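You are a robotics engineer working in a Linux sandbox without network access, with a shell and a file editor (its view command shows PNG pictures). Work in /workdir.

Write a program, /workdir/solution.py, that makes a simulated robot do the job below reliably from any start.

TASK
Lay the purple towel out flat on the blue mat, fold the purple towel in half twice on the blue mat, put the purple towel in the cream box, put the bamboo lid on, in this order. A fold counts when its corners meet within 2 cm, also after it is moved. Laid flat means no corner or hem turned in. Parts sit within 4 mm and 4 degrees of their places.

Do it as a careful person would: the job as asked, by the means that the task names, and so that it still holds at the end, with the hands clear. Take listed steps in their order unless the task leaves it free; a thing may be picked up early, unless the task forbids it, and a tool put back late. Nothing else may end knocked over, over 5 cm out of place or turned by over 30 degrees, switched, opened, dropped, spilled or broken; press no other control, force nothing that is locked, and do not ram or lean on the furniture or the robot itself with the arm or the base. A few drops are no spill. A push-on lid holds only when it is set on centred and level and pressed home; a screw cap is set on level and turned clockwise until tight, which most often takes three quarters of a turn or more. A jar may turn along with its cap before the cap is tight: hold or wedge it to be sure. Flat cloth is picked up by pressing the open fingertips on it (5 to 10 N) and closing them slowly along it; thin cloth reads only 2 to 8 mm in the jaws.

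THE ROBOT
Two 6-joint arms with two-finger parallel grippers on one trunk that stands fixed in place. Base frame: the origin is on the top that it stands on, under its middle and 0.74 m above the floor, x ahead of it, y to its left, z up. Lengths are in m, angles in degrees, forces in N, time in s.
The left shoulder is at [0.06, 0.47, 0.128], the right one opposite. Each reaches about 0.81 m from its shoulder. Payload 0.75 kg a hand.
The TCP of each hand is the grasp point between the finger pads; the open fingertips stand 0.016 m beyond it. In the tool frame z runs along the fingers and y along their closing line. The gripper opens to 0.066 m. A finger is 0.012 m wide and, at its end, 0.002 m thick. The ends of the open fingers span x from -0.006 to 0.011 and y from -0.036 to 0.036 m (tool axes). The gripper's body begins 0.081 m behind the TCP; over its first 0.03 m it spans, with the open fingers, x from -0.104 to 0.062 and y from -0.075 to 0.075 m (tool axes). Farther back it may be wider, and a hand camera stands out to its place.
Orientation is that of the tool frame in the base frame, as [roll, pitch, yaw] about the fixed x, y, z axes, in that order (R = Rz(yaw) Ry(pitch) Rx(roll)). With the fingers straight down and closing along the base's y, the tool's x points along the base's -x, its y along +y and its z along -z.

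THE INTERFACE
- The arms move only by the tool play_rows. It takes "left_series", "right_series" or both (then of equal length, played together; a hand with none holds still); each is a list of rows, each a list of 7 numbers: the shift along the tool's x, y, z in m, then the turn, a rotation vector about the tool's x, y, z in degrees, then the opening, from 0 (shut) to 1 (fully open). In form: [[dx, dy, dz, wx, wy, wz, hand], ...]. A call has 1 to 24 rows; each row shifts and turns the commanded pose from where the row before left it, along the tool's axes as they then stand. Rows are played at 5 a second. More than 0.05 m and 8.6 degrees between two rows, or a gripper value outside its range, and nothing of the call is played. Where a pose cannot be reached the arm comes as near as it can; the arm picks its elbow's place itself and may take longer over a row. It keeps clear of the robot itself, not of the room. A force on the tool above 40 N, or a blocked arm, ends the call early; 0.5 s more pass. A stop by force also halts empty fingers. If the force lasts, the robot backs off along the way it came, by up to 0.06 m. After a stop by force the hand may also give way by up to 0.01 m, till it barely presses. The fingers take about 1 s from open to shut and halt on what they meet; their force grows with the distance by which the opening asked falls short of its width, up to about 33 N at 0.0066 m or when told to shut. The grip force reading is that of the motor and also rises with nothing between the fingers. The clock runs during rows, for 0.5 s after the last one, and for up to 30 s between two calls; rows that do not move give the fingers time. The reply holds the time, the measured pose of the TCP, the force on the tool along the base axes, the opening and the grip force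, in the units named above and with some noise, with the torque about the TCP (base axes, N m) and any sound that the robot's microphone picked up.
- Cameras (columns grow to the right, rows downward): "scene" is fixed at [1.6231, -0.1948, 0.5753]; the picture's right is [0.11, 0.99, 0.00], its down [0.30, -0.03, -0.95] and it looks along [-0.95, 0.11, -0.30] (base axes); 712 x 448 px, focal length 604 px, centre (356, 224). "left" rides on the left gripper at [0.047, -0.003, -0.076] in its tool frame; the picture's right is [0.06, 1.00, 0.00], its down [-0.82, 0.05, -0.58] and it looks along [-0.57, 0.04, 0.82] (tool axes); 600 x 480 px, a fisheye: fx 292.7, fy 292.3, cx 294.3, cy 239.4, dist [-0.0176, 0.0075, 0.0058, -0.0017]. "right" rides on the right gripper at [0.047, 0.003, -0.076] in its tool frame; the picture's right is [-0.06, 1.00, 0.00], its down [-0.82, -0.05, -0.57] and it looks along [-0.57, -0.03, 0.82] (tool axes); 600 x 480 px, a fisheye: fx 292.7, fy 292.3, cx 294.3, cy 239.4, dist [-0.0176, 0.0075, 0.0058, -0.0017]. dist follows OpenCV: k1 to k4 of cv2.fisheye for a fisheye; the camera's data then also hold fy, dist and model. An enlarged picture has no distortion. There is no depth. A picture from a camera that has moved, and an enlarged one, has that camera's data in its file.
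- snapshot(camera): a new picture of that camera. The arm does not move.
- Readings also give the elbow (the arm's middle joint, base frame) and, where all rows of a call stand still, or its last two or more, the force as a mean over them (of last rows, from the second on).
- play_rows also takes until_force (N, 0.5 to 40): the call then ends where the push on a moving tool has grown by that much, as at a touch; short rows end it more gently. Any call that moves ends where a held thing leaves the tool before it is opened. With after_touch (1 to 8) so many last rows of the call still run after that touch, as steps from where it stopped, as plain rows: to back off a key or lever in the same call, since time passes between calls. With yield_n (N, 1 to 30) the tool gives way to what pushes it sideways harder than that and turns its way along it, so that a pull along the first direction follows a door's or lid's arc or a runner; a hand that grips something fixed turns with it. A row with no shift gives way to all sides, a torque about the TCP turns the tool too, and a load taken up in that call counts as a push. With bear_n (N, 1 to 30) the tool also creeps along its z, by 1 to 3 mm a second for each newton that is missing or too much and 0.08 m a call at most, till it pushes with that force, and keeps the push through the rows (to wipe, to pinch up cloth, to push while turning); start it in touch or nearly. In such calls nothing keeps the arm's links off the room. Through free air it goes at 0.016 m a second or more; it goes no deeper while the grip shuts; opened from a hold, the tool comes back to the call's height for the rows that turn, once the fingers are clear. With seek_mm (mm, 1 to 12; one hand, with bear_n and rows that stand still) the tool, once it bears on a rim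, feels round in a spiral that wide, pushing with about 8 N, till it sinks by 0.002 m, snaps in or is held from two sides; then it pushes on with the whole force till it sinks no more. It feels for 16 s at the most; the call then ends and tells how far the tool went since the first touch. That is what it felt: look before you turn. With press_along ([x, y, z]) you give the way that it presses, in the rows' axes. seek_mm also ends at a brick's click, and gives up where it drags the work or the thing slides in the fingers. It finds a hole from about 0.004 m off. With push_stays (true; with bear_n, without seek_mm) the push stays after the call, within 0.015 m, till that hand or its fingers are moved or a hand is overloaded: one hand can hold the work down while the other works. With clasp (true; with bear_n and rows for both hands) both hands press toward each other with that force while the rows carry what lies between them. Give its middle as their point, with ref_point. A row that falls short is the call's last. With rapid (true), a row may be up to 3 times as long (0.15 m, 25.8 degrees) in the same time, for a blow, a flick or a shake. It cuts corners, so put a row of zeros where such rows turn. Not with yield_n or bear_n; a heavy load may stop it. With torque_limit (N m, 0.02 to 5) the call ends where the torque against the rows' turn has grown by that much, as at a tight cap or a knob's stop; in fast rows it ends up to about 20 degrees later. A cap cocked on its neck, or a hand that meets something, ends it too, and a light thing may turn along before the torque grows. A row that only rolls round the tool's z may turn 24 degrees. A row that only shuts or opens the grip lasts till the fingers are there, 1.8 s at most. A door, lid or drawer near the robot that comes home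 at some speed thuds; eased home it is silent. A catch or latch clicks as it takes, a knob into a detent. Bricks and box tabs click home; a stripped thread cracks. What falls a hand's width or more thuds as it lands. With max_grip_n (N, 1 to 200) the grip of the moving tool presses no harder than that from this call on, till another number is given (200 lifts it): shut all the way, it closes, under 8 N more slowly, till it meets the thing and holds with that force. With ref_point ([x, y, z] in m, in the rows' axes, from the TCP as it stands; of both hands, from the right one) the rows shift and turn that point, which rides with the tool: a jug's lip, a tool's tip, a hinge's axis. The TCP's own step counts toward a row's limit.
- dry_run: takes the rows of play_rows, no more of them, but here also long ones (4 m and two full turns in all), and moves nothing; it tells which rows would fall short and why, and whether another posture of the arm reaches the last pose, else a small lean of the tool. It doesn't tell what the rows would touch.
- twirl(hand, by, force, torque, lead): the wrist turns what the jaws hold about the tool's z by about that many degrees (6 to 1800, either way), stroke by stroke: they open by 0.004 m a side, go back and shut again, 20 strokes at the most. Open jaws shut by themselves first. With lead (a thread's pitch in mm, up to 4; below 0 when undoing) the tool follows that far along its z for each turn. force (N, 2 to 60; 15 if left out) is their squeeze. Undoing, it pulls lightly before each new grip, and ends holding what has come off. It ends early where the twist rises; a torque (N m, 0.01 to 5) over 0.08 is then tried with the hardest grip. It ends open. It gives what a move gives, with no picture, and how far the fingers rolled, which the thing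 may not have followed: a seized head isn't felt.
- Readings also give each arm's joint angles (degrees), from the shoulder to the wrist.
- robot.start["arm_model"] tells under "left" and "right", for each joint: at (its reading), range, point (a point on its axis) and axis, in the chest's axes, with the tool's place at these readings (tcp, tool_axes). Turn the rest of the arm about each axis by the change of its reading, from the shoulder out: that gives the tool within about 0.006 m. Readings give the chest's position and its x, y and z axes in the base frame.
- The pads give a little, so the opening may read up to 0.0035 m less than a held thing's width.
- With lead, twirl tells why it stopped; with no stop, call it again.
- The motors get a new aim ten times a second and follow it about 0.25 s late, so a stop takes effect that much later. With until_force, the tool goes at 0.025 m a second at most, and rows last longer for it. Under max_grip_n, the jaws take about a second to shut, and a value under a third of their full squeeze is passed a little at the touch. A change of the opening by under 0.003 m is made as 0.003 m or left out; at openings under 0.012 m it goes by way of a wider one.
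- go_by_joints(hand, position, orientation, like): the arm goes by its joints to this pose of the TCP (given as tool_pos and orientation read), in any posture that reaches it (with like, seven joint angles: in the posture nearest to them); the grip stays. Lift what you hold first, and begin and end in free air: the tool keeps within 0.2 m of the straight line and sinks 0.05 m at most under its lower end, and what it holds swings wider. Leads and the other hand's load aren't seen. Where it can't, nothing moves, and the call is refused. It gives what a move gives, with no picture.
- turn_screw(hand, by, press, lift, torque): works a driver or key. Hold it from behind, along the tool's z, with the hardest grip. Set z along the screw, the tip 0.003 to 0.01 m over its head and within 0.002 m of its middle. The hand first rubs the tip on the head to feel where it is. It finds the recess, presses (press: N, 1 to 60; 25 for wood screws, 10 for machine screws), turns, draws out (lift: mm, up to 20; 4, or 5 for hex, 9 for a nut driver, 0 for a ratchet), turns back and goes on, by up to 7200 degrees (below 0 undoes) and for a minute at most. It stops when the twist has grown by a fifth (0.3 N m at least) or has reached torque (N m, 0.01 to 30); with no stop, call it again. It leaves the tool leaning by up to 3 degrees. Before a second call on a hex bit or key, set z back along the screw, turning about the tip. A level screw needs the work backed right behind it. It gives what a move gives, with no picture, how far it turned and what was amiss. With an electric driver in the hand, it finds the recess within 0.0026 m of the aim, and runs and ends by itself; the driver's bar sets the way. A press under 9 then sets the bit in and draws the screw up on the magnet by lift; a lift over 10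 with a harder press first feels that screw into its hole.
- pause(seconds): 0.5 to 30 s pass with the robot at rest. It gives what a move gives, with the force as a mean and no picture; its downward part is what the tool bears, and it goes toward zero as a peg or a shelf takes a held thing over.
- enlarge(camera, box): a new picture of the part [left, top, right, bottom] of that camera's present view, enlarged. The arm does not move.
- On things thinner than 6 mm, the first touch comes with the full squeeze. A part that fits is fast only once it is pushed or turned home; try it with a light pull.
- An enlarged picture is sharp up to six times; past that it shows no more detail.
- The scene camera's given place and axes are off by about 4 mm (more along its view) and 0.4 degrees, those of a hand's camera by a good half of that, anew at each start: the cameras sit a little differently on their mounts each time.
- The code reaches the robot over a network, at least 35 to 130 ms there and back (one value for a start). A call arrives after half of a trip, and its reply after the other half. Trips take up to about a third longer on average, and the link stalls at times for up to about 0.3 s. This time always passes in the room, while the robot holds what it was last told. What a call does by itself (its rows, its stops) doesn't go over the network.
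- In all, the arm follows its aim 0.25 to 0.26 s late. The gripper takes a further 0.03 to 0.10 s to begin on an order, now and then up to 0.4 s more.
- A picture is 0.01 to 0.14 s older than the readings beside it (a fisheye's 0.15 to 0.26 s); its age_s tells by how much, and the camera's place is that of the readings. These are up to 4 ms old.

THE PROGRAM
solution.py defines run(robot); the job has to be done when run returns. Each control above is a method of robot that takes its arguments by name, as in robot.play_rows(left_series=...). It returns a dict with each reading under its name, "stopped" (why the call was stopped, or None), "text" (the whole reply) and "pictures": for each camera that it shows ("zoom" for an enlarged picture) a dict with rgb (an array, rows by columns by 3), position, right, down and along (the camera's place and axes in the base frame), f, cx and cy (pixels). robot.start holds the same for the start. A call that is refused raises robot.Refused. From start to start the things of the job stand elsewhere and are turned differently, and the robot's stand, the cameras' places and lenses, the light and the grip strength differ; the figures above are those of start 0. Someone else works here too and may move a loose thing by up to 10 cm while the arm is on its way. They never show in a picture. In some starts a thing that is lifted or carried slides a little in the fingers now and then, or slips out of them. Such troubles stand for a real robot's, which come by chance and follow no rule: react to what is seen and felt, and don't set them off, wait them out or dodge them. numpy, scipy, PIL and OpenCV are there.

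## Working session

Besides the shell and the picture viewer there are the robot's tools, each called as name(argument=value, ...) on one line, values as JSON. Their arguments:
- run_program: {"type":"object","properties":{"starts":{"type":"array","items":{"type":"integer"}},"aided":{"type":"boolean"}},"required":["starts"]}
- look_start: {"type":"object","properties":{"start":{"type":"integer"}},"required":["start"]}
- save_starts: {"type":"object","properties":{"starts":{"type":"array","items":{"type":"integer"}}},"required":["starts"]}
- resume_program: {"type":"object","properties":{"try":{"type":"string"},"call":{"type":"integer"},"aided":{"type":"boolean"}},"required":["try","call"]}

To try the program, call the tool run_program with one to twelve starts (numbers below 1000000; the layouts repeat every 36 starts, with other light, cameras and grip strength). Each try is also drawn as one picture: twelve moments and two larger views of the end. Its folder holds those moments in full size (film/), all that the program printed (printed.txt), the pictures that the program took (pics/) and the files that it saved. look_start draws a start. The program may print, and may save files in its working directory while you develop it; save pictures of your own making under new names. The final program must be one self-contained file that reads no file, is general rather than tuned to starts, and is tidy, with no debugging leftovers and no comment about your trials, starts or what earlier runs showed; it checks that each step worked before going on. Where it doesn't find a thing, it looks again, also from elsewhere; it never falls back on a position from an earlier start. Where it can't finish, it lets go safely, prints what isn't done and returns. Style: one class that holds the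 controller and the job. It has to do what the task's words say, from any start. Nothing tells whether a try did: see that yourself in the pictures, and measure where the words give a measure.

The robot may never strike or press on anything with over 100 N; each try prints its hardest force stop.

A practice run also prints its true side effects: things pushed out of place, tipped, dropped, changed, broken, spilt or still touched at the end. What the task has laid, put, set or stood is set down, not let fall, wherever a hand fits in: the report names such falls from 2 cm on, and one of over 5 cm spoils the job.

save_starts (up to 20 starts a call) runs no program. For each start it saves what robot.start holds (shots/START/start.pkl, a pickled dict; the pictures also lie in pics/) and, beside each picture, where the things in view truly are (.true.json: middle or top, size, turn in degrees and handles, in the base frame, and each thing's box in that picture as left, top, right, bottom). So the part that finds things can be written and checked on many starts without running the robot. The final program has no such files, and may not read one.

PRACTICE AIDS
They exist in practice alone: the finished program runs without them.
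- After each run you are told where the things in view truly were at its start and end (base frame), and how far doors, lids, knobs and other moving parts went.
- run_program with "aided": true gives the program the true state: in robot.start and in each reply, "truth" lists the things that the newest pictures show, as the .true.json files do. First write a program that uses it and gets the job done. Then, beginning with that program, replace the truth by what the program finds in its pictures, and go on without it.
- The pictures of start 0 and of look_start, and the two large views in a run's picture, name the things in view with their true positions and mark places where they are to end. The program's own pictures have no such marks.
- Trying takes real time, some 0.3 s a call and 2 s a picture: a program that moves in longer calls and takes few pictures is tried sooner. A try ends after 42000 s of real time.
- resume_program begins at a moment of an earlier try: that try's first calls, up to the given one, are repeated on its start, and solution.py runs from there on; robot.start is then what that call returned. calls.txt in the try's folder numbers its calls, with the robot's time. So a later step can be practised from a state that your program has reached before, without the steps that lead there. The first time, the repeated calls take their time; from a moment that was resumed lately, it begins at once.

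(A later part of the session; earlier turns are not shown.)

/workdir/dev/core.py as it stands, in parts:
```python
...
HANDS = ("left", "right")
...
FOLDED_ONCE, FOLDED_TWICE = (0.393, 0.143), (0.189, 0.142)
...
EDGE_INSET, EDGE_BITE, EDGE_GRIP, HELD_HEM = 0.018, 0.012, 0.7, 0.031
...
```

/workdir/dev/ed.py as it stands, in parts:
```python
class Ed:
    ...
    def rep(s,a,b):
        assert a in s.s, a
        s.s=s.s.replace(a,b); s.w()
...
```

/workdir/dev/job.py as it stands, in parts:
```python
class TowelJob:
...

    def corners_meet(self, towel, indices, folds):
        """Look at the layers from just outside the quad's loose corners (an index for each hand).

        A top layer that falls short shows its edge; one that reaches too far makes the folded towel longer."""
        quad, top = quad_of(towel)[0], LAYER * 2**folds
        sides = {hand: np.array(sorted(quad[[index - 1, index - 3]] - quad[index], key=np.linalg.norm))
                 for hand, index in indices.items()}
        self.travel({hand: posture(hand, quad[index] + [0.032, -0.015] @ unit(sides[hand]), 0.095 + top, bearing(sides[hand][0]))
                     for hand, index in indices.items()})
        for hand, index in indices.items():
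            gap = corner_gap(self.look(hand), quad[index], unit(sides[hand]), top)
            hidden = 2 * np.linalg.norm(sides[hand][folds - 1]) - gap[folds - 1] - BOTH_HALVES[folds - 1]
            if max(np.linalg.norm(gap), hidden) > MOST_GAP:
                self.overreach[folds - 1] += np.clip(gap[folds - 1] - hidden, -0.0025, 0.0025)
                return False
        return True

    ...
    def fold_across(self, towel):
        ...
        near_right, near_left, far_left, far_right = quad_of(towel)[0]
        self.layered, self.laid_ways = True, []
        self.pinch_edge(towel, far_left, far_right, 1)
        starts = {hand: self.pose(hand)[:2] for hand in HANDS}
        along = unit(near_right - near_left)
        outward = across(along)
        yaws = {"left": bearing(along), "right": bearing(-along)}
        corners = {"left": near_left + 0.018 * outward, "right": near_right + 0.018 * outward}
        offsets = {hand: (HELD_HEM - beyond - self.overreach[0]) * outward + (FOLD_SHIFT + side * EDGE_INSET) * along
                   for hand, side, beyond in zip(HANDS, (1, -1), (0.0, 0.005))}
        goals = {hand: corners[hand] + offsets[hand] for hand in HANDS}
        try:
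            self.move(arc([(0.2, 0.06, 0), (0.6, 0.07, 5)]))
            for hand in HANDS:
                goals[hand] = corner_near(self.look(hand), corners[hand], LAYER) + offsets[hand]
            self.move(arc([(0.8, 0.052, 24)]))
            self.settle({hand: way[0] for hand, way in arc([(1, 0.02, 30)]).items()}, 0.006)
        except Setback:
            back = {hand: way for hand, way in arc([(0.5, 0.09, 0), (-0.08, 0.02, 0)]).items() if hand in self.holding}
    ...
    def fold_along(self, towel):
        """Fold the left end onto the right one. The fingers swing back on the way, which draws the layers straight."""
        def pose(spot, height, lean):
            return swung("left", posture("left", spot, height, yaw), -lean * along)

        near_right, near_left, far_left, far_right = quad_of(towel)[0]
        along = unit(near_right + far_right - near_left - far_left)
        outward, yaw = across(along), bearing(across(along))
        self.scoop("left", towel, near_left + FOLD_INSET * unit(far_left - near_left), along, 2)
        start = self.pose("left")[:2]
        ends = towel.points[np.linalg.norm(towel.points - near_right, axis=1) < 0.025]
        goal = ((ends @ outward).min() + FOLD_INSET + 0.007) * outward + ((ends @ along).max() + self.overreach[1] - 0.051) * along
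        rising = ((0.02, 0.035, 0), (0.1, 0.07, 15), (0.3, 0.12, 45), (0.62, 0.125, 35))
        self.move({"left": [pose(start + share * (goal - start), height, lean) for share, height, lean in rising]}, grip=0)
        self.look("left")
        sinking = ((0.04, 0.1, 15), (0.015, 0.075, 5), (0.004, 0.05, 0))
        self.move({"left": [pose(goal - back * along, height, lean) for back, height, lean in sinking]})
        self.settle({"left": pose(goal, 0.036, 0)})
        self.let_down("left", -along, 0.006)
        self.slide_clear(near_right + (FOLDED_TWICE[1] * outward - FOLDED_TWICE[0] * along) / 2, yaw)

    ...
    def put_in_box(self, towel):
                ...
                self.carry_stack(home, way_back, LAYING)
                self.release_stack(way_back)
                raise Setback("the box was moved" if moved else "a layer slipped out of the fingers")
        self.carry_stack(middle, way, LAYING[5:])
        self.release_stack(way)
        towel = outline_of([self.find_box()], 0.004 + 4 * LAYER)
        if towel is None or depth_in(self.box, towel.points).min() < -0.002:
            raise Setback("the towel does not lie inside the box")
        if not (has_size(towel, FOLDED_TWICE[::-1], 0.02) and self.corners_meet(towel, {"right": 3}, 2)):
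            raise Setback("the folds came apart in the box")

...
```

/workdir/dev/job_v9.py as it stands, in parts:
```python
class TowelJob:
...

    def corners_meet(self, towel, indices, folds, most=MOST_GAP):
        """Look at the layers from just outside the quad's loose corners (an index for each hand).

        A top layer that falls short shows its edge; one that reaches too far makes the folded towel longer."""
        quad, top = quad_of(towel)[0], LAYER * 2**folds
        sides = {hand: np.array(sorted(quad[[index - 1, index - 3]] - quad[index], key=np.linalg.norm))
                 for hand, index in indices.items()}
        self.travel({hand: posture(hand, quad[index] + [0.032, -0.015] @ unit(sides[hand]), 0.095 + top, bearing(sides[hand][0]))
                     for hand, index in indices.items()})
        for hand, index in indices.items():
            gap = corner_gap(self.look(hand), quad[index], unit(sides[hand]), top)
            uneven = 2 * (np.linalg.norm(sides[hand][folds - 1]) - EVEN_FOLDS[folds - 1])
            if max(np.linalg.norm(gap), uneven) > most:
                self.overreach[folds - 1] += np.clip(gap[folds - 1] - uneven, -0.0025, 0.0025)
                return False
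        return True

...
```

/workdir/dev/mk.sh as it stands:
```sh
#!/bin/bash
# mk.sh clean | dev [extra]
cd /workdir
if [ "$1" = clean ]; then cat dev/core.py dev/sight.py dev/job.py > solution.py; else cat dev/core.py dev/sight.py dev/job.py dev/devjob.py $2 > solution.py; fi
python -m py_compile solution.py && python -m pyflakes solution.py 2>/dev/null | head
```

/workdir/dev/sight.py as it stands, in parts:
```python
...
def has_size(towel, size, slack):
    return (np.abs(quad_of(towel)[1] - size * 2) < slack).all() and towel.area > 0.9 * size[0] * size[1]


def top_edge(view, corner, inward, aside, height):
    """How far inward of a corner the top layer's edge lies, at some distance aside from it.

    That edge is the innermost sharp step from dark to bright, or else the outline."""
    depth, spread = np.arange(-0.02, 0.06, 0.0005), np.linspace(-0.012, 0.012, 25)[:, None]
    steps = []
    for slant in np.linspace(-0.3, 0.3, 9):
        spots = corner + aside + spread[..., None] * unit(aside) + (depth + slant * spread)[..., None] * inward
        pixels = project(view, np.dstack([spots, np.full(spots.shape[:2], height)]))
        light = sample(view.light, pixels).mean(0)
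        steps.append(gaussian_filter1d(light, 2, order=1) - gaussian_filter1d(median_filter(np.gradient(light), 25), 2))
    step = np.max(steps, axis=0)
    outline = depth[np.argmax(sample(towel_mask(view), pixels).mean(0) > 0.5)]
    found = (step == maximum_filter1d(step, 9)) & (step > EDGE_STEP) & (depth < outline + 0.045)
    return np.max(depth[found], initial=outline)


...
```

```bash
cd /workdir; cat dev/core.py
```

```text
from contextlib import suppress
from itertools import combinations
from types import SimpleNamespace

import cv2
import numpy as np
from scipy.ndimage import gaussian_filter, gaussian_filter1d, maximum_filter1d, median_filter
from scipy.optimize import least_squares
from scipy.spatial import cKDTree
from scipy.spatial.transform import Rotation

HANDS = ("left", "right")
SHOULDER = {"left": np.array([0.06, 0.47, 0.128]), "right": np.array([0.06, -0.47, 0.128])}
UPPER_ARM, FOREARM, WRIST_TO_TCP, TCP_TO_TIP = 0.3059, 0.3, 0.2, 0.016
FULL_OPENING = 0.066
FINGER_CORNER = (0.0075, 0.034)
MOST_LEAN, LONGEST_SPAN = 20, 0.588
LONGEST_ROW = np.array([0.049, 8.5])
FINGERS_DOWN = np.diag([-1.0, 1.0, -1.0])
OFFSET_SPREAD = np.array([0.015, 0.012, 0.012, 0.05, 0.03, 0.05, 0.01, 0.01, 0.003])
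PLAY_SPREAD = np.repeat([0.0012, 0.004], 3)
MARKS = 100

MAT_HALF = np.array([0.185, 0.23])
GRID_HALF, GRID_STEP = np.array([0.16, 0.2]), 0.04
TABLE_TINT = np.array([-0.075, -0.035])

TOWEL_WIDTH, TOWEL_LENGTH, LAYER = 0.297, 0.396, 0.0055
FLAT, OPEN_AREA = (0.389, 0.287), 0.082
FOLDED_ONCE, FOLDED_TWICE = (0.393, 0.143), (0.189, 0.142)
BOTH_HALVES, MOST_GAP, EDGE_STEP = (0.277, 0.362), 0.0185, 0.0055
EDGE_INSET, EDGE_BITE, EDGE_GRIP, HELD_HEM = 0.018, 0.012, 0.7, 0.031
FOLD_SHIFT, FOLD_INSET, STACK_INSET, STACK_SKEW = 0.0055, 0.05, 0.043, 10
STACK_ROOM, STACK_HELD, STACK_LEAST = 0.07, 0.012, 0.008
SCOOPS = {2: (0.056, 0.045, 0.005), 4: (0.066, 0.054, 0.0215)}
MOST_TILT, CARRY_TILT = 28, 21
LAYING = [(0.07, 0.25), (0.075, 0.19), (0.084, 0.17), (0.074, 0.148), (0.026, 0.1), (-0.013, 0.068), (-0.024, 0.052),
          (-0.022, 0.024), (-0.031, 0.02), (-0.04, 0.02), (-0.049, 0.02)]

CASE_HALF, OPENING_HALF = np.array([0.124, 0.099]), np.array([0.12, 0.095])
BOX_GAP, LEEWAY = 0.032, 0.018
RIM_HEIGHT, PLATE, PLUG, KNOB_GRIP = 0.055, 0.005, 0.007, 0.008

PARKING = {"left": ((0.3, 0.42), 0.25, 0), "right": ((0.28, -0.36), 0.24, 20)}
CLEAR_HEIGHT, LID_CARRY = 0.11, 0.105

CELL = 0.002
PLAN = np.stack(np.meshgrid(np.arange(0.0, 0.66, CELL), np.arange(-0.8, 0.8, CELL), indexing="ij"), -1)
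WORKTOP = (np.abs(PLAN - [0.34, 0]) < [0.26, 0.64]).all(-1)


class Setback(Exception):
    """A step did not work out."""


# ---------------------------------------------------------------- geometry
# A hand's pose is [x, y, z, yaw, lean_x, lean_y]: the point between its fingertips, the heading
# of its camera (the jaws close across it), and how far the fingers are swung toward +x and +y.

def rotation(vector):
    return Rotation.from_rotvec(np.asarray(vector, float)).as_matrix()


def turn(degrees):
    return rotation([0, 0, np.radians(degrees)])


def heading(degrees):
    return np.array([np.cos(np.radians(degrees)), np.sin(np.radians(degrees))])


def bearing(vector):
    return float(np.degrees(np.arctan2(vector[1], vector[0])))


def wrap(degrees, period=360.0):
    return (degrees + period / 2) % period - period / 2


def unit(vector):
    return vector / (np.linalg.norm(vector, axis=-1, keepdims=True) + 1e-12)


def across(vector):
    return np.array([-vector[1], vector[0]])


def axes_of(pose):
    return rotation(np.radians([pose[5], -pose[4], 0])) @ turn(pose[3]) @ FINGERS_DOWN


def pose_of(hand, tip, axes):
    lean = unit(axes[:2, 2]) * np.degrees(np.arccos(np.clip(-axes[2, 2], -1, 1)))
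    upright = rotation(np.radians([lean[1], -lean[0], 0])).T @ axes
    arm = bearing(tip - SHOULDER[hand])
    return np.array([*tip, arm + wrap(bearing(-upright[:, 0]) - arm), *lean])


def skeleton(hand, tcp, axes):
    """The arm's six joints with its tool at this pose: a point of each one's axis, and the axes."""
    shoulder, wrist = SHOULDER[hand], tcp - WRIST_TO_TCP * axes[:, 2]
    span = np.clip(np.linalg.norm(wrist - shoulder), 0.05, UPPER_ARM + FOREARM - 1e-4)
    hinge = unit(np.cross([0, 0, 1], wrist - shoulder))
    lift = np.arccos((UPPER_ARM**2 + span**2 - FOREARM**2) / (2 * UPPER_ARM * span))
    elbow = shoulder + UPPER_ARM * rotation(-lift * hinge) @ unit(wrist - shoulder)
    forearm = unit(wrist - elbow)
    return (np.array([shoulder, shoulder, elbow, wrist, wrist, wrist]),
            np.array([[0, 0, 1], hinge, hinge, forearm, unit(np.cross(forearm, axes[:, 2])), axes[:, 2]]))


def error_model(hand, tcp, axes):
    """The tool's shift and turn per unit of offset in each joint and of shift in the arm's foot."""
    points, spins = skeleton(hand, tcp, axes)
    return np.hstack([np.hstack([np.cross(spins, tcp - points), spins]).T, np.eye(6, 3)])


def within_reach(hand, pose):
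    """Whether the arm gets to the pose with some room to spare in every joint."""
    axes = axes_of(pose)
    points, spins = skeleton(hand, pose[:3] - TCP_TO_TIP * axes[:, 2], axes)
    forearm = spins[3] @ axes
    span, rise = np.linalg.norm(points[3] - points[0]), (points[2, 2] - points[0, 2]) / UPPER_ARM
    bend, roll = np.degrees(np.arccos(np.clip(forearm[2], -1, 1))), bearing(forearm[:2] * [-1, 1])
    return bool(0.17 < span < LONGEST_SPAN and rise > 0.225 and 12 < bend < 119 and abs(roll) < 166)


def posture(hand, spot, height, yaw, level=False, standoff=0.0):
    """The most upright pose that reaches the point, or points at it from a standoff.

    Level: with both fingertips equally high, if it can."""
    out = unit(np.asarray(spot) - SHOULDER[hand][:2])
    yaw = bearing(out) + wrap(yaw - bearing(out))
    along = heading(yaw) * np.sign(heading(yaw) @ out + 1e-9)
    for way, most in [(along, MOST_LEAN + 1)] * level + [(out, 95)]:
        for lean in np.arange(0, most, 2.0):
            pose = np.array([*spot, height, yaw, *(way * lean)])
            pose[:3] -= standoff * axes_of(pose)[:, 2]
            if within_reach(hand, pose):
                return pose
    raise Setback(f"a place is out of the {hand} hand's reach")


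def level_yaw(hand, spot, yaw):
    """The yaw nearest to this one at which both fingertips get down on the spot without much lean."""
    out = np.asarray(spot) - SHOULDER[hand][:2]
    for trial in np.linspace(yaw, yaw + wrap(bearing(out) - yaw, 180), 16):
        if abs(posture(hand, spot, 0.01, trial, True)[4:] @ across(heading(trial))) < 1:
            break
    return trial


def swung(hand, pose, lean):
    """The pose with as much of this further lean as the arm allows."""
    poses = [pose + [0, 0, 0, 0, *(share * np.asarray(lean))] for share in np.linspace(1, 0, 11)]
    return next((pose for pose in poses if within_reach(hand, pose)), pose)


def raised(pose, distance):
    """The pose drawn back along its own fingers."""
    return pose - [*distance * axes_of(pose)[:, 2], 0, 0, 0]


def yaw_across(way):
    """The yaw, ahead or to the left, at which the jaws close along this way."""
    return wrap(bearing(way) + 45, 180) + 45


def pinning(pin, inward, opening, tilt):
    """A hand's pose and grip with its inner fingertip at the pin, and the outer one lower by the tilt."""
    middle = pin - opening / 2 * np.array([*heading(tilt)[0] * inward, heading(tilt)[1]])
    return np.array([*middle, yaw_across(inward), *tilt * inward, opening / FULL_OPENING])


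def read_pose(reading, hand):
    axes = Rotation.from_euler("xyz", reading[hand + "_orientation"], degrees=True).as_matrix()
    return np.array(reading[hand + "_tool_pos"], float), axes


def eased(hand, tcp, axes):
    """The tool swung outward about its fingertips as far as it takes to keep the elbow bent."""
    tip = tcp + TCP_TO_TIP * axes[:, 2]
    hinge = unit(np.cross(tip - SHOULDER[hand], [0, 0, 1]))
    for lean in np.arange(0, 20, 0.5):
        leaned = rotation(np.radians(lean) * hinge) @ axes
        if np.linalg.norm(tip - (TCP_TO_TIP + WRIST_TO_TCP) * leaned[:, 2] - SHOULDER[hand]) < LONGEST_SPAN + 0.001:
            break
    return tip - TCP_TO_TIP * leaned[:, 2], leaned


def with_sag(hand, tcp, axes):
    """The aim that lets the soft arm come to rest at this pose."""
    out = tcp[:2] - SHOULDER[hand][:2]
    return tcp + [0, 0, 0.055 * out @ out], rotation([*across(out) * -0.058, 0]) @ axes


# ---------------------------------------------------------------- pictures

def make_view(picture, cast=(0.0, 0.0)):
    """A picture with its camera, its log brightness and its red and blue tints against green."""
    u, _, vt = np.linalg.svd(np.array([picture["right"], picture["down"], picture["along"]]).T)
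    logs = np.log(cv2.GaussianBlur(picture["rgb"].astype(np.float32), (0, 0), 1.0) + 4)
    return SimpleNamespace(
        rgb=picture["rgb"], at=np.array(picture["position"], float), axes=u @ vt,
        focal=np.array([picture["f"], picture.get("fy", picture["f"])]),
        centre=np.array([picture["cx"], picture["cy"]]),
        fisheye=np.array(picture["dist"]) if picture.get("model") == "fisheye" else None,
        light=logs[..., 1], red=logs[..., 0] - logs[..., 1] - np.float32(cast[0]),
        blue=logs[..., 2] - logs[..., 1] - np.float32(cast[1]))


def lens_gain(view, angle):
    return np.polyval([*view.fisheye[::-1], 1.0], np.minimum(angle**2, 2.5))


def project(view, points):
    local = (np.asarray(points, float) - view.at) @ view.axes
    if view.fisheye is None:
        return local[..., :2] / np.maximum(local[..., 2:], 1e-6) * view.focal + view.centre
    angle = np.arctan2(np.linalg.norm(local[..., :2], axis=-1, keepdims=True), local[..., 2:])
    return unit(local[..., :2]) * angle * lens_gain(view, angle) * view.focal + view.centre


def rays(view, pixels):
    flat = (np.asarray(pixels, float) - view.centre) / view.focal
    if view.fisheye is None:
        return unit(np.concatenate([flat, np.ones_like(flat[..., :1])], -1)) @ view.axes.T
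    angle = radius = np.linalg.norm(flat, axis=-1, keepdims=True)
    for _ in range(4):
        angle = radius / lens_gain(view, angle)
    return np.concatenate([unit(flat) * np.sin(angle), np.cos(angle)], -1) @ view.axes.T


def on_level(view, pixels, height=0.0):
    """Where the pixels' rays meet a level plane (x, y)."""
    ray = rays(view, pixels)
    return view.at[:2] + ray[..., :2] * (height - view.at[2]) / np.minimum(ray[..., 2:], -1e-3)


def sample(image, pixels):
    """The image's values at an array of pixels; 0 outside it."""
    pixels = np.asarray(pixels, np.float32)
    flat = pixels.reshape(-1, 2)
    rows = np.zeros((len(flat) // 1024 + 1, 1024, 2), np.float32)
    rows.reshape(-1, 2)[:len(flat)] = flat
    values = cv2.remap(image.astype(np.float32), rows, None, cv2.INTER_LINEAR)
    return values.reshape(-1, *image.shape[2:])[:len(flat)].reshape(*pixels.shape[:-1], *image.shape[2:])


def morph(mask, operation, size):
    disc = cv2.getStructuringElement(cv2.MORPH_ELLIPSE, (size, size))
    return cv2.morphologyEx(mask.astype(np.uint8), operation, disc) > 0


def lit(view, share):
    return view.light > np.percentile(view.light[::4, ::4], 95) + np.log(share)


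def mat_mask(view):
    mask = (view.blue - view.red > 0.15) & (view.red < 0.1 * view.blue) & (view.blue > 0.06) & lit(view, 0.3)
    return morph(morph(mask, cv2.MORPH_CLOSE, 3), cv2.MORPH_OPEN, 5)


def table_mask(view):
    mask = np.hypot(view.red - TABLE_TINT[0], view.blue - TABLE_TINT[1]) < 0.05
    mask |= (view.rgb.min(-1) > 230) & ~towel_mask(view)
    return morph(mask & lit(view, 0.45), cv2.MORPH_OPEN, 3)


def towel_mask(view, dimmest=0.42):
    mask = (view.red > 0.03) & (view.red > 0.17 * view.blue) & (view.blue > 0.07) & (view.red + view.blue > 0.15)
    bright = view.light + view.blue > np.percentile(view.light[::4, ::4], 95) + np.log(dimmest)
    glaring = (view.rgb[..., ::2].min(-1) > 244) & (np.minimum(view.red, view.blue) > 0.025)
    return morph(mask & bright | glaring, cv2.MORPH_OPEN, 3)


def colour_cast(view):
    """How far this camera's rendering of the table top lies from the table's own tint."""
    x, y = np.meshgrid(np.arange(0.08, 0.52, 0.005), np.arange(-0.58, 0.58, 0.005))
    pixels = project(view, np.stack([x, y, 0 * x], -1))
    pixels = pixels[sample(lit(view, 0.55), pixels) > 0.99]
    clipped = sample(view.rgb.max(-1), pixels) > 250
    casts = (sample(np.dstack([view.red, view.blue]), pixels) - TABLE_TINT) * ~clipped[:, None]
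    bins = np.arange(-0.2, 0.201, 0.005)
    counts = gaussian_filter(np.histogram2d(*casts.T, bins=(bins, bins), weights=1 - 0.9 * clipped)[0], 3)
    choices = np.stack(np.meshgrid(bins[:-1], bins[:-1], indexing="ij"), -1) + 0.0025
    counts = (counts + 1e-6) * np.exp(-(choices**2).sum(-1) / 0.02)
    return choices[np.unravel_index(counts.argmax(), counts.shape)]


def crests(response, normal, where):
    """Sub-pixel maxima of a response along its normals: rows of x, y, normal x, normal y."""
    y, x = np.nonzero(where)
    at, normal = np.stack([x, y], -1), normal[y, x]
    before, here, after = sample(response, at - normal), response[y, x], sample(response, at + normal)
    shift = 0.5 * (before - after) / np.minimum(before - 2 * here + after, -1e-9)
    return np.hstack([at + normal * shift[:, None], normal])[(here >= before) & (here > after)]


def edges(image, where, least):
    slope = np.dstack([cv2.Sobel(image, -1, 1, 0), cv2.Sobel(image, -1, 0, 1)]) / 8
    size = np.linalg.norm(slope, axis=-1)
    return crests(size, unit(slope), where & (size > least))


def mat_marks(view):
    """Points on the mat's outline and on its printed lines."""
    mat = mat_mask(view)
    grey = view.rgb[..., 0].astype(np.float32) + view.rgb[..., 1]
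    border = morph(mat, cv2.MORPH_DILATE, 9) & morph(table_mask(view), cv2.MORPH_DILATE, 9)
    outline = edges(cv2.GaussianBlur(grey, (0, 0), 1.2), border, 8)
    smooth = cv2.GaussianBlur(np.log(grey + 8), (0, 0), 1.5)
    xx, xy, yy = (cv2.Sobel(smooth, -1, *order) / 4 for order in ((2, 0), (1, 1), (0, 2)))
    ridge, angle = np.hypot((xx - yy) / 2, xy) - (xx + yy) / 2, 0.5 * np.arctan2(-2 * xy, yy - xx)
    inside = morph(mat, cv2.MORPH_ERODE, 9) & (ridge > 0.006)
    return outline, crests(ridge, np.dstack([np.cos(angle), np.sin(angle)]), inside)


def thin(rows, most):
    return rows[::len(rows) // most + 1]


def move_view(view, pivot, error):
    """The view with its camera shifted by error[:3] and turned about the pivot by error[3:]."""
    spin = rotation(error[3:6])
    return SimpleNamespace(**{**vars(view), "at": pivot + error[:3] + spin @ (view.at - pivot), "axes": spin @ view.axes})


def fit_to_mat(view, pivot, guess, variance, mat):
    """The camera's error (shift, turn about the pivot) that puts the mat's lines in their places.

    Gives it with its covariance, or None. The guess and its covariance weigh in."""
    outline, lines = mat_marks(view)
    marks = np.vstack([thin(outline, 400), thin(lines, 1200)])
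    printed = np.arange(len(marks)) >= len(thin(outline, 400))
    to_mat = turn(mat[2]).T
    seen = move_view(view, pivot, guess)
    spot = (on_level(seen, marks[:, :2]) - mat[:2]) @ to_mat[:2, :2].T
    along = marks[:, :2] + marks[:, [3, 2]] * [-1, 1]
    run = unit((on_level(seen, along) - mat[:2]) @ to_mat[:2, :2].T - spot)
    keep = (np.abs(spot) < MAT_HALF + 0.09).all(1) & (np.abs(run).max(1) > 0.95) & (rays(seen, marks[:, :2])[:, 2] < -0.3)
    if keep.sum() < 120:
        return None
    ray, printed = rays(view, marks[keep, :2]), printed[keep]
    sheet = unit(np.cross(ray, rays(view, along[keep])))
    fixed = np.abs(run[keep]).argmin(1)
    index = np.arange(len(ray))
    scale, whiten = np.sqrt(np.diag(variance)), np.linalg.inv(np.linalg.cholesky(variance))

    def slant(spin):
        misses = (sheet @ (to_mat @ rotation(spin)).T)[index, 1 - fixed]
        return np.concatenate([misses / 0.05, (spin - guess[3:]) / scale[3:]])

    def misses(error):
        """How far each mark lies from its nearest line, in metres and in pixels."""
        spin = rotation(error[3:])
        eye = to_mat @ (pivot + error[:3] + spin @ (view.at - pivot) - [*mat[:2], 0])
        way = ray @ (to_mat @ spin).T
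        down = np.minimum(way[:, 2], -1e-3)
        place = eye[fixed] - way[index, fixed] * eye[2] / down
        line = np.clip(np.round(place / GRID_STEP) * GRID_STEP, -GRID_HALF[fixed], GRID_HALF[fixed])
        line = np.where(printed, line, np.sign(place) * MAT_HALF[fixed])
        return line - place, (line - place) * down / np.hypot(line - eye[fixed], eye[2]) * view.focal[0]

    def cost(error, width):
        miss = misses(error)[1] / width
        return np.concatenate([np.sign(miss) * np.sqrt(np.log1p(miss**2) * min(MARKS / len(miss), 0.25)), whiten @ (error - guess)])

    def on_outline(error):
        gaps = [misses(error)[0][~printed & (fixed == axis)] for axis in (0, 1)]
        return error + [*to_mat[:2, :2].T @ [np.median(gap) if len(gap) > 10 else 0 for gap in gaps], 0, 0, 0, 0]

    results = []
    upright = np.concatenate([guess[:3], least_squares(slant, guess[3:], loss="soft_l1", x_scale=0.01).x])
    for error in (guess, on_outline(upright), upright, on_outline(guess)):
        for width in (6.0, 2.0, 0.8):
            fit = least_squares(cost, error, args=(width,), x_scale=scale, max_nfev=12, ftol=1e-3)
            error = fit.x
        good = np.abs(misses(error)[1]) < 1.2
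        sides = [good[~printed & (fixed == axis)] for axis in (0, 1)]
        edge_share = min(side.mean() if len(side) > 20 else 1 for side in sides)
        plausible = np.linalg.norm(whiten @ (error - guess)) < 7
        if plausible and edge_share > 0.3 and min((good & (fixed == axis)).sum() for axis in (0, 1)) > 30:
            results.append((good.mean(), (error, np.linalg.inv(fit.jac.T @ fit.jac))))
            if good.mean() > 0.7 and edge_share > 0.6:
                break
    share, best = max(results, key=lambda result: result[0], default=(0, None))
    return best if share > 0.5 else None


def mount_shift(view, tcp, axes):
    """The camera's true place against its given one (tool axes), from the open fingers' outer corners."""
    corners = np.array([[FINGER_CORNER[0], side * FINGER_CORNER[1], TCP_TO_TIP] for side in (-1, 1)])
    expected = project(view, tcp + corners @ axes.T)
    dark = ~lit(view, 0.48) & (np.hypot(view.red, view.blue) < 0.16)
    count, labels = cv2.connectedComponents(morph(dark, cv2.MORPH_OPEN, 3).astype(np.uint8))
    found = []
    for side, pixel in zip((-1, 1), expected):
        x, y = (pixel + [side * 55, 55]).astype(int)
        rows, columns = np.nonzero(labels == max(np.bincount(labels[y - 15:y + 15, x - 15:x + 15].ravel(), minlength=2)[1:].argmax() + 1, 1))
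        points = np.stack([columns, rows], -1)
        points = points[np.linalg.norm(points - pixel, axis=1) < 50]
        if len(points) < 200:
            return None
        found.append(points[np.argsort(points @ [side * 0.6, 0.8])[:4]].mean(0))
    sight = rays(view, np.array(found)) @ axes
    eye = (view.at - tcp) @ axes
    normal = np.eye(3) - sight[:, :, None] * sight[:, None, :]
    shift = np.linalg.solve(normal.sum(0), np.einsum("nij,nj->i", normal, corners - eye))
    miss = np.abs(np.einsum("nij,nj->ni", normal, corners - eye - shift)).max()
    return shift if miss < 0.0012 and np.linalg.norm(shift) < 0.012 else None
```

```bash
cd /workdir/dev; cp job.py job_v17.py; cp core.py core_v17.py; cp sight.py sight_v17.py; cat ed.py; cat t_replay.py; cat t_all.py; ls ../runs | tail -8; ls ../runs/118_start75 | head -20
```

```text
class Ed:
    def __init__(s,p): s.p='/workdir/dev/'+p; s.s=open(s.p).read()
    def rep(s,a,b):
        assert a in s.s, a
        s.s=s.s.replace(a,b); s.w()
    def between(s,a,b,new):
        i=s.s.index(a); j=s.s.index(b,i); s.s=s.s[:i]+new+s.s[j:]; s.w()
    def w(s): open(s.p,'w').write(s.s)
"""Replay the corner checks of clean runs from their pictures: t_replay.py run..."""
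exec(open('/workdir/dev/t_clean.py').read().split("if __name__")[0])
exec(open('/workdir/dev/job.py').read())
f=lambda a: str((np.asarray(a)*1000).round().astype(int).tolist()).replace(', ',' ')
start=pickle.load(open('/workdir/shots/0/start.pkl','rb')); MOUNT={}
for h in HANDS:
    tcp,axes=read_pose(start,h); v=make_view(start['pictures'][h]); MOUNT[h]=((v.at-tcp)@axes,axes.T@v.axes)
class R:
    start={}; Refused=Exception
    def snapshot(s,camera): return {'pictures':{camera:s.pic}}
def views(d):
    r=R(); j=TowelJob(r)
    sc=sorted(glob.glob(d+'/pics/*_scene.png'))[0]; r.pic=json.load(open(sc[:-4]+'.json'))|{'rgb':rgb(sc)}
    view=j.picture('scene'); j.mat,_=match_rectangle(from_above(view, mat_mask(view).astype(np.float32) - table_mask(view), 0.0, 2), MAT_HALF, (0.2, 0.4, -0.4), WORKTOP, 0.0)
    out=[]
    for n,h,p,js in pics(d)[2:]:
        r.pic=js|{'rgb':rgb(p)}; v=make_view(r.pic); axes=v.axes@MOUNT[h][1].T; tcp=v.at-axes@MOUNT[h][0]
        j.reading={h+'_tool_pos':tcp,h+'_orientation':Rotation.from_matrix(axes).as_euler('xyz',degrees=True),h+'_opening':0.066 if v.at[2]>0.33 else 0}
        out.append((n,h,j.look(h)))
    return out
def check(towel,v,index,folds):
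    quad=quad_of(towel)[0]; sides=np.array(sorted(quad[[index-1,index-3]]-quad[index],key=np.linalg.norm))
    try: return corner_gap(v,quad[index],unit(sides),LAYER*2**folds),np.linalg.norm(sides,axis=1)
    except Setback: return np.zeros(2),np.zeros(2)
if __name__=='__main__':
  ims=[]
  for run_ in sys.argv[1:]:
    for d in runs(run_):
        V=views(d); s=d.split('start')[1]
        for i,(n,h,v) in enumerate(V[:-1]):
            if h!='right' or v.at[2]<0.33: continue
            pair=V[i-1][1]=='left' and V[i-1][2].at[2]>0.33 and n-V[i-1][0]==1
            nx=V[i+1]; close=0.18<nx[2].at[2]<0.24
            if pair:
                t=outline_of([V[i-1][2],v],4*LAYER)
                if t is not None and has_size(t,FOLDED_TWICE,0.03) and 0.19<V[i-2][2].at[2]<0.23:
                    g,L_=check(t,nx[2],0,2) if close and nx[1]=='right' else (np.zeros(2),np.zeros(2))
                    print(s,n,' F2',f(quad_of(t)[1]),'gap',f(g),'hidden',f(2*L_[1]-g[1]-0.361),'creases',max(len(creases_of(u,4*LAYER)) for u in (V[i-1][2],v)),'area',round(t.area,4))
                    ims.append(label((nx[2] if close else v).rgb[20:320,150:600].copy(),f'{s} {n} F2'))
                elif close and nx[1]=='left':
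                    t=outline_of([V[i-1][2],v],2*LAYER); print(s,n,'F1',f(quad_of(t)[1]),f(check(t,nx[2],1,1)[0]),f(check(t,V[i+2][2],0,1)[0]))
            elif close and nx[1]=='right' and v.at[1]<-0.1 and V[i-1][2].at[2]<0.17 and V[i-1][1]=='right':
                t=outline_of([v],0.004+4*LAYER)
                if t is not None and t.area>0.015:
                    print(s,n,'  BOX',f(quad_of(t)[1]),'gap',f(check(t,nx[2],3,2)[0])); ims.append(label(nx[2].rgb[20:320,150:600].copy(),f'{s} {n} BOX'))
  sheet(ims,4)
exec(open('/workdir/dev/t_fold.py').read().split("if __name__")[0])
import ast
f=lambda a: str((np.asarray(a)*1000).round().astype(int).tolist()).replace(', ',' ')
def table(n,s):
    txt=open(f'/workdir/runs/{n:03d}_start{s}/log.txt').read().split('\n'); gaps=[]
    for l in txt:
        if l.startswith('  GAP'): gaps.append(l[6:].strip())
        m=re.match(r'  MEET (\w+) (\d) sides (\[.*?\]) (\[.*?\]) corners (\[\[.*\]\])',l)
        if not m: continue
        P=np.array(ast.literal_eval(m.group(5))); sides=ast.literal_eval(m.group(3))
        if m.group(2)=='1':
            o=np.argsort(P[:,1]); R,Lf=P[o[:2]],P[o[2:]]; R=R[np.argsort(R[:,2])]; Lf=Lf[np.argsort(Lf[:,2])]
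            al=unit(R[0,:2]-Lf[0,:2]); M=np.array([al,-across(al)])
            print(n,s,'F1',m.group(1),'B-A (right,over): left',f(M@(Lf[1]-Lf[0])[:2]),'right',f(M@(R[1]-R[0])[:2]),f(sides),gaps)
        else:
            P=P[np.argsort(P[:,2])]; inbox=sides[0]<sides[1]
            if inbox:
                yaw=float(re.findall(r"BOX \[[^,]*,[^,]*,[^,]*, (-?[\d.]+)",'\n'.join(txt))[-1]); w=heading(yaw)
            else: w=np.array([0,1.])
            M=np.array([w,across(w)])
            print(n,s,'  BOX' if inbox else ' F2',m.group(1),'(in,out)',f((P[1:,:2]-P[0,:2])@M.T),'z',f(P[:,2]),'spread',round(1000*np.linalg.norm(P[:,None,:2]-P[:,:2],axis=-1).max()),f(sides),gaps)
        gaps=[]
for n in sys.argv[1:]:
    for d in runs(n): table(int(n),int(d.split('start')[1]))
117_start74
118_start103
118_start106
118_start75
118_start82
118_start89
118_start96
119_start89
calls.txt
film
film.png
log.pkl
log.txt
notes.pkl
pics
printed.txt
solution.py
states
```

```bash
cd /workdir/dev; python t_all.py 116 118 2>&1 | grep -v ' F1 ' | cut -c1-220; cat t_bq.py; cat devjob.py | head -80
```

```text
116 74  F2 True (in,out) [[-10 4] [-11 -7] [-6 -2]] z [3 9 14 24] spread 13 [185 147 178 147] ['[2.4, 4.4] 5.0']
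116 74   BOX True (in,out) [[-3 -21] [9 -12] [8 -18]] z [8 12 18 38] spread 21 [144 185 144 181] ['[-4.5, 6.3] 7.7']
116 81  F2 True (in,out) [[-9 -1] [-4 -8] [0 -10]] z [4 9 15 24] spread 13 [188 143 182 148] ['[5.4, 6.6] 8.6']
116 81   BOX True (in,out) [[3 0] [-3 4] [-5 5]] z [14 20 30 41] spread 9 [141 192 128 181] ['[3.3, 14.4] 14.7']
116 88  F2 True (in,out) [[-8 -3] [-11 -13] [-5 -10]] z [4 10 14 25] spread 17 [186 143 178 148] ['[4.6, 1.1] 4.7']
116 88   BOX True (in,out) [[6 8] [-17 0] [5 -4]] z [8 8 8 26] spread 25 [145 179 137 183] ['[-0.9, 2.3] 2.5']
116 95  F2 True (in,out) [[-6 1] [-13 -10] [-6 -6]] z [4 10 14 25] spread 16 [191 142 185 144] ['[-4.9, 7.5] 8.9']
116 95   BOX True (in,out) [[10 -2] [16 6] [14 2]] z [12 13 16 28] spread 17 [145 181 143 183] ['[-6.6, 6.6] 9.3']
116 109  F2 True (in,out) [[-11 1] [-13 -4] [-9 -3]] z [3 8 13 24] spread 14 [191 142 183 141] ['[-1.9, 3.9] 4.3']
116 109   BOX True (in,out) [[8 25] [6 2] [4 -3]] z [12 13 18 32] spread 28 [144 185 140 186] ['[-4.1, 7.0] 8.1']
118 75  F2 True (in,out) [[-5 2] [-13 -9] [0 -5]] z [3 9 18 24] spread 16 [184 144 179 147] ['[-10.3, 12.9] 16.5']
118 82  F2 True (in,out) [[-8 -2] [-10 -9] [-1 -7]] z [3 9 14 22] spread 13 [185 142 179 146] ['[-0.9, 9.0] 9.1']
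118 82   BOX True (in,out) [[-12 6] [3 5] [-2 -1]] z [8 8 14 29] spread 15 [144 176 138 177] ['[-2.6, 9.6] 10.0']
118 89  F2 True (in,out) [[-7 1] [-13 -10] [-4 -9]] z [3 9 14 26] spread 16 [192 140 179 143] ['[-3.2, 9.7] 10.2']
118 89   BOX False (in,out) [[-12 -12] [-11 -6] [-22 -11]] z [8 12 21 39] spread 24 [144 175 137 180] ['[-10.9, 23.7] 26.1']
118 96  F2 True (in,out) [[-3 0] [-5 -3] [8 -7]] z [5 11 16 26] spread 14 [189 142 178 136] ['[2.6, 12.0] 12.3']
118 96   BOX False (in,out) [[-6 -7] [-9 -4] [-21 -1]] z [20 25 33 40] spread 21 [141 194 132 184] ['[2.0, 27.2] 27.3']
118 103  F2 True (in,out) [[-7 1] [-6 -10] [5 -7]] z [4 10 15 23] spread 14 [187 144 178 147] ['[4.1, 9.1] 10.0']
118 103   BOX False (in,out) [[-10 -14] [-8 -5] [-18 -8]] z [8 22 28 39] spread 19 [142 197 127 180] ['[-9.3, 21.3] 23.3']
118 106  F2 True (in,out) [[-10 -3] [-6 -2] [-1 -5]] z [4 10 15 25] spread 10 [187 141 187 143] ['[-1.4, 8.9] 9.1']
exec(open('/workdir/dev/tools.py').read())
f=lambda a: str((np.asarray(a)*1000).round().astype(int).tolist()).replace(', ',' ')
ims=[]
for n in sys.argv[1:]:
  for d in runs(n):
    V,C=load(d); txt=open(d+'/log.txt').read()
    r=re.findall(r'STEP release_stack at #(\d+)',txt)
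    if not r: continue
    b=int(r[0]); post=[v for v in V if v['call']>b and v['name']=='right' and v['step'] in ('find_box','put_in_box') and v['call']<b+16]
    e=post[0]; t=outline_of([toview(e)],0.026); box=post[-1]['box']; R=turn(box[3])[:2,:2]; P=(t.points-box[:2])@R
    c=tcorners(e); c=c[np.argsort(c[:,2])]
    print(d[-8:],'outline in box',f(P.min(0)),f(P.max(0)),'corners',f((c[:,:2]-box[:2])@R),'rect',np.round(np.array(cv2.minAreaRect(t.points.astype(np.float32))[1])*1000),'area',round(t.area,4),'release',b)
    e=[v for v in post if v['step']=='put_in_box']; e=e[0] if e else post[0]; v=toview(e); im=e['rgb'].copy()
    for k,q in enumerate(project(v,c)): cv2.circle(im,(int(q[0]),int(q[1])),2,[(255,0,0),(255,200,0),(0,200,0),(0,0,255)][k],-1)
    q=project(v,c.mean(0)).astype(int); x,y=np.clip(q[0]-90,0,600-200),np.clip(q[1]-80,0,480-150)
    ims.append(label(cv2.resize(im[y:y+150,x:x+200],(400,300),interpolation=cv2.INTER_CUBIC),d[-8:]))
sheet(ims,4)


import os, sys, time, pickle, re, traceback
np.set_printoptions(precision=4, suppress=True, linewidth=220)
START = int(re.search(r'start(\d+)', os.getcwd()).group(1))
LOG = open('log.txt', 'w', buffering=1)
def say(*a): print(*a, file=LOG)
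_print = print
def print(*a, **k):
    _print(*a, **k)
    if 'file' not in k: _print('PRINT', *a, file=LOG)
def r3(a, n=3): return np.round(np.asarray(a, float), n).tolist()
CAP = 700
class Spy:
    def __init__(s, robot, n=0):
        s._r = robot; s.start = robot.start; s.Refused = robot.Refused; s.n = n; s.truth = robot.start.get('truth'); s.calls = []; s.t = robot.start.get('t', 0); s.known = {}; s.lidlog = False
    def __getattr__(s, name):
        def f(**k):
            t = time.time()
            if s.t > CAP: raise KeyboardInterrupt('cap')
            try: r = getattr(s._r, name)(**k)
            except s.Refused as e:
                say('REFUSED', name, e); raise
            s.n += 1; s.t = r.get('t', s.t)
            if r.get('truth'):
                s.truth = r['truth']
                for th in r['truth']: s.known[th['name']] = th
            s.calls.append((name, k, {a: b for a, b in r.items() if a not in ('pictures', 'text')} | {'offsets': dict(s.job.offsets)}))
            if name == 'play_rows' and s.lidlog:
                say('      lid', *[(t['centre'], t['yaw'], t['tilt']) for t in r.get('truth') or [] if t['name'] in ('bamboo lid', 'cream box') and 'centre' in t])
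            if name == 'play_rows':
                hs = [h for h in HANDS if h + '_series' in k]
                say(f'    #{s.n} t{r["t"]} w{time.time()-t:.0f} n{len(k[hs[0]+"_series"])}', *[f"|{h[0]} {r[h+'_tool_pos']} {r[h+'_orientation']} F{r[h+'_contact_force']} o{r[h+'_opening']} g{r[h+'_finger_force']}" for h in hs], (r['stopped'] or '')[:90],
                    *[l[:200] for l in r['text'].split('\n') if 'reach' in l or 'sound' in l or 'hear' in l])
            return r
        return f
class Dev(TowelJob):
    def __init__(s, robot, n=0):
        super().__init__(Spy(robot, n)); s.views = []; s.notes = []; s.robot.job = s
    def err(s, h): return error_model(h, *read_pose(s.reading, h)) @ s.offsets[h]
    def tw(s):
        t = s.robot.known.get('purple towel')
        return '' if t is None else f"corners {r3(t['own_corners'])} open {t.get('lies_open')}"
    def picture(s, camera):
        v = super().picture(camera)
        if camera == 'scene':
            say(f'    #{s.robot.n} scene v{len(s.views)}'); s.keep('scene', v)
        return v
    def look(s, hand, *a, **k):
        t = time.process_time()
        v = super().look(hand, *a, **k)
        say(f'    #{s.robot.n} look', hand, f'v{len(s.views)}', v.exact, (s.err(hand)[:3] * 1000).round(1), np.degrees(s.err(hand)[3:]).round(1), 'th', r3(np.degrees(s.offsets[hand][:6]),1), r3(s.offsets[hand][6:]*1000,0), 'pose', s.pose(hand).round(3), f'cpu {time.process_time()-t:.1f}')
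        s.keep(hand, v); return v
    def keep(s, name, v):
        s.views.append(dict(name=name, call=s.robot.n, step=getattr(s, '_step', ''), rgb=v.rgb, at=v.at.copy(), axes=v.axes, focal=v.focal, centre=v.centre, fisheye=v.fisheye, cast=s.cast.get(name, (0, 0)), truth=s.robot.truth,
                            poses={h: s.pose(h) for h in HANDS}, mat=None if s.mat is None else s.mat.copy(), box=s.box, reading={a: b for a, b in s.reading.items() if a not in ('pictures', 'text')}, error={h: s.err(h) for h in HANDS}, offsets=dict(s.offsets)))
    def state(s): return {k: v for k, v in vars(s).items() if k not in ('robot', 'views', 'reading', 'notes', 'box_seen')}
    def progress(s, towel, *a):
        r = super().progress(towel, *a)
        quad, sides = quad_of(towel)
        say('  PROGRESS', a, '->', r, 'quad', r3(quad), 'sides', r3(sides), 'area', round(towel.area, 4), 'unseen', int(towel.unseen.sum()), 'creases', len(towel.creases), 'flaws', r3([c.flaw for c in corners_of(towel)], 1))
        say('  TRUTH', s.tw())
        s.notes.append(('towel', s.robot.n, len(s.views), towel, r))
        return r
    def corners_meet(s, towel, indices, folds, *a):
        s.notes.append(('meet', s.robot.n, len(s.views), towel, (indices, folds)))
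        r = super().corners_meet(towel, indices, folds, *a); say('  MEET', r, folds, 'sides', r3(quad_of(towel)[1]), s.overreach, s.tw()); return r
    def box_moved(s):
        r = super().box_moved(); say('  MOVED?', r, [(t['centre'], t['yaw']) for n, t in s.robot.known.items() if n == 'cream box']); return r
    def save(s): pickle.dump((s.views, s.robot.calls), open('log.pkl', 'wb')); pickle.dump(s.notes, open('notes.pkl', 'wb'))
def _logged(name):
    def f(s, *a, **k):
        say(f'STEP {name} at #{s.robot.n} t{s.robot.t} v{len(s.views)}')
        os.makedirs('states', exist_ok=True); pickle.dump((s.state(), a), open(f'states/{s.robot.n}_{name}.pkl', 'wb'))
        before, s._step = getattr(s, '_step', ''), name
        s.robot.lidlog |= name == 'grip_knob'
        try: return getattr(TowelJob, name)(s, *a, **k)
        except Setback as e:
            say(f'SETBACK in {name}: {e}'); raise
        finally:
```

```bash
cd /workdir/dev; cat > /tmp/e.py <<'EOF'
exec(open('/workdir/dev/ed.py').read())
j=Ed('job.py'); c=Ed('core.py'); s=Ed('sight.py')
s.rep('''def top_edge(''','''def covers(towel, size):
    """Whether the towel takes up about a rectangle of this size, however its layers are staggered."""
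    extent = sorted(cv2.minAreaRect(towel.points.astype(np.float32))[1], reverse=True)
    return (np.abs(np.subtract(extent, size) - 0.005) < 0.02).all() and towel.area > 0.9 * size[0] * size[1]


def top_edge(''')
j.rep('''has_size(towel, FOLDED_TWICE[::-1], 0.02) and self.corners_meet(towel, {"right": 3}, 2))''','''covers(towel, FOLDED_TWICE) and self.corners_meet(towel, {"right": 3}, 2, MOST_GAP_IN_BOX))''')
j.rep('def corners_meet(self, towel, indices, folds):','def corners_meet(self, towel, indices, folds, most=MOST_GAP):')
j.rep('if max(np.linalg.norm(gap), hidden) > MOST_GAP:','if max(np.linalg.norm(gap), hidden) > most:')
c.rep('BOTH_HALVES, MOST_GAP, EDGE_STEP = (0.277, 0.362), 0.0185, 0.0055','BOTH_HALVES, EDGE_STEP = (0.277, 0.362), 0.0055\nMOST_GAP, MOST_GAP_IN_BOX = 0.0185, 0.022')
j.rep('self.overreach[1] - 0.051)','self.overreach[1] - 0.0485)')
j.rep('''        offsets = {hand: (HELD_HEM - beyond - self.overreach[0]) * outward + (FOLD_SHIFT + side * EDGE_INSET) * along
                   for hand, side, beyond in zip(HANDS, (1, -1), (0.0, 0.005))}
''','''        offsets = {hand: (HELD_HEM - self.overreach[0]) * outward + (FOLD_SHIFT + side * EDGE_INSET) * along
                   for hand, side in zip(HANDS, (1, -1))}
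''')
EOF
python /tmp/e.py; python t_all.py 116 118 2>&1 | grep ' F1 ' | cut -c1-160; grep -n "STEP scoop" -A12 ../runs/116_start102/log.txt | cut -c1-200 | head -40
```

```text
116 74 F1 True B-A (right,over): left [13 -4] right [10 3] [395 139 387 137] ['[3.1, 13.7] 14.1', '[-1.0, -3.7] 3.9']
116 81 F1 True B-A (right,over): left [11 3] right [9 -3] [395 140 389 135] ['[-4.0, 10.1] 10.8', '[-1.4, -6.0] 6.2']
116 88 F1 True B-A (right,over): left [11 -2] right [8 -5] [393 142 391 136] ['[-0.6, 12.7] 12.7', '[0.9, -10.8] 10.9']
116 95 F1 True B-A (right,over): left [8 -2] right [7 -2] [396 140 389 137] ['[1.9, 11.1] 11.3', '[-1.7, -5.0] 5.3']
116 102 F1 True B-A (right,over): left [13 3] right [11 1] [395 138 389 137] ['[-2.5, 13.4] 13.7', '[-2.1, -4.1] 4.6']
116 109 F1 True B-A (right,over): left [13 0] right [11 0] [399 142 390 138] ['[-2.4, 13.5] 13.7', '[-2.3, -5.6] 6.1']
118 75 F1 True B-A (right,over): left [6 -3] right [5 1] [393 136 386 139] ['[3.1, 8.1] 8.7', '[-0.4, -3.7] 3.8']
118 82 F1 True B-A (right,over): left [8 -3] right [9 -4] [396 142 385 134] ['[0.8, 9.9] 9.9', '[-2.2, -4.8] 5.3']
118 89 F1 True B-A (right,over): left [7 -1] right [7 -1] [396 138 387 138] ['[-2.0, 8.9] 9.1', '[-4.6, -1.3] 4.8']
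118 96 F1 True B-A (right,over): left [7 5] right [3 -2] [392 140 390 136] ['[-5.4, 8.5] 10.1', '[1.2, -5.1] 5.2']
118 103 F1 True B-A (right,over): left [6 -1] right [8 -1] [398 140 388 138] ['[-2.8, 9.9] 10.3', '[-2.1, -5.0] 5.4']
118 106 F1 True B-A (right,over): left [12 3] right [10 -7] [402 140 385 136] ['[-6.6, 12.5] 14.1', '[1.0, -13.1] 13.2']
114:STEP scoop at #98 t136.3 v31
115-    #99 t140.0 w2 n12 |l [0.2957, 0.3343, 0.0781] [-176.9, 0.2, 178.7] F[-0.3, -0.3, 3.7] o0.056 g0.0 |r [0.2821, -0.3467, 0.252] [177.7, -1.1, -159.5] F[2.9, 2.7, -0.2] o0.056 g0.1 
116-    #101 look left v31 True [ 0.1 -8.6 -0.2] [-1.8  0.  -1.5] th [0.3, -0.5, 0.2, -2.0, -0.4, 2.9] [1.0, -4.0, -2.0] pose [ 0.296  0.324  0.061 -2.835 -0.102 -4.95 ] cpu 0.1
117-    #102 t142.2 w1 n1 |l [0.2979, 0.3387, 0.039] [-176.4, -0.3, 178.8] F[1.7, -2.2, 2.5] o0.056 g0.2 
118-    #103 t143.1 w1 n1 |l [0.2972, 0.3391, 0.0188] [-176.1, -0.1, 178.3] F[0.0, -2.0, 5.7] o0.056 g0.1 
119-    #104 t144.5 w6 n4 |l [0.2972, 0.3391, 0.0183] [-176.1, -0.1, 178.3] F[-1.2, -0.2, 11.5] o0.056 g0.1 
120-    #105 t148.7 w30 n13 |l [0.2948, 0.3202, 0.0151] [-153.5, -1.5, 178.1] F[-1.5, 5.1, 12.6] o0.0093 g32.5 
121-    #106 t151.9 w20 n13 |l [0.2906, 0.106, 0.1356] [143.1, 2.6, 178.5] F[-5.5, 11.8, -2.2] o0.0093 g32.7 
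122-    #108 look left v32 True [-0.8 -5.5 -1.9] [-1.3  3.5 -2. ] th [0.5, -0.5, 0.3, -2.1, -0.5, 3.1] [1.0, -5.0, -1.0] pose [ 0.29   0.109  0.121 -3.608  1.354 35.356] cpu 0.1
123-    #109 t155.1 w7 n6 |l [0.2881, 0.0006, 0.059] [177.9, 1.2, 179.7] F[6.7, -14.0, -1.0] o0.009 g32.3 
124-    #110 t155.9 w3 n1 |l [0.2902, -0.0041, 0.057] [179.6, 1.9, 179.7] F[4.1, -7.9, 1.2] o0.009 g33.2 
125-    #111 t156.7 w3 n1 |l [0.2899, -0.0025, 0.0554] [179.1, 1.7, 179.7] F[-2.4, 6.5, 1.6] o0.009 g32.4 
126-    #112 t157.5 w3 n1 |l [0.2868, -0.0027, 0.0491] [178.2, 1.3, 179.4] F[-4.6, 11.3, -0.9] o0.009 g32.9 
```

```bash
cd /workdir/dev; ./mk.sh clean; wc -l ../solution.py
```

```text
1436 ../solution.py
```

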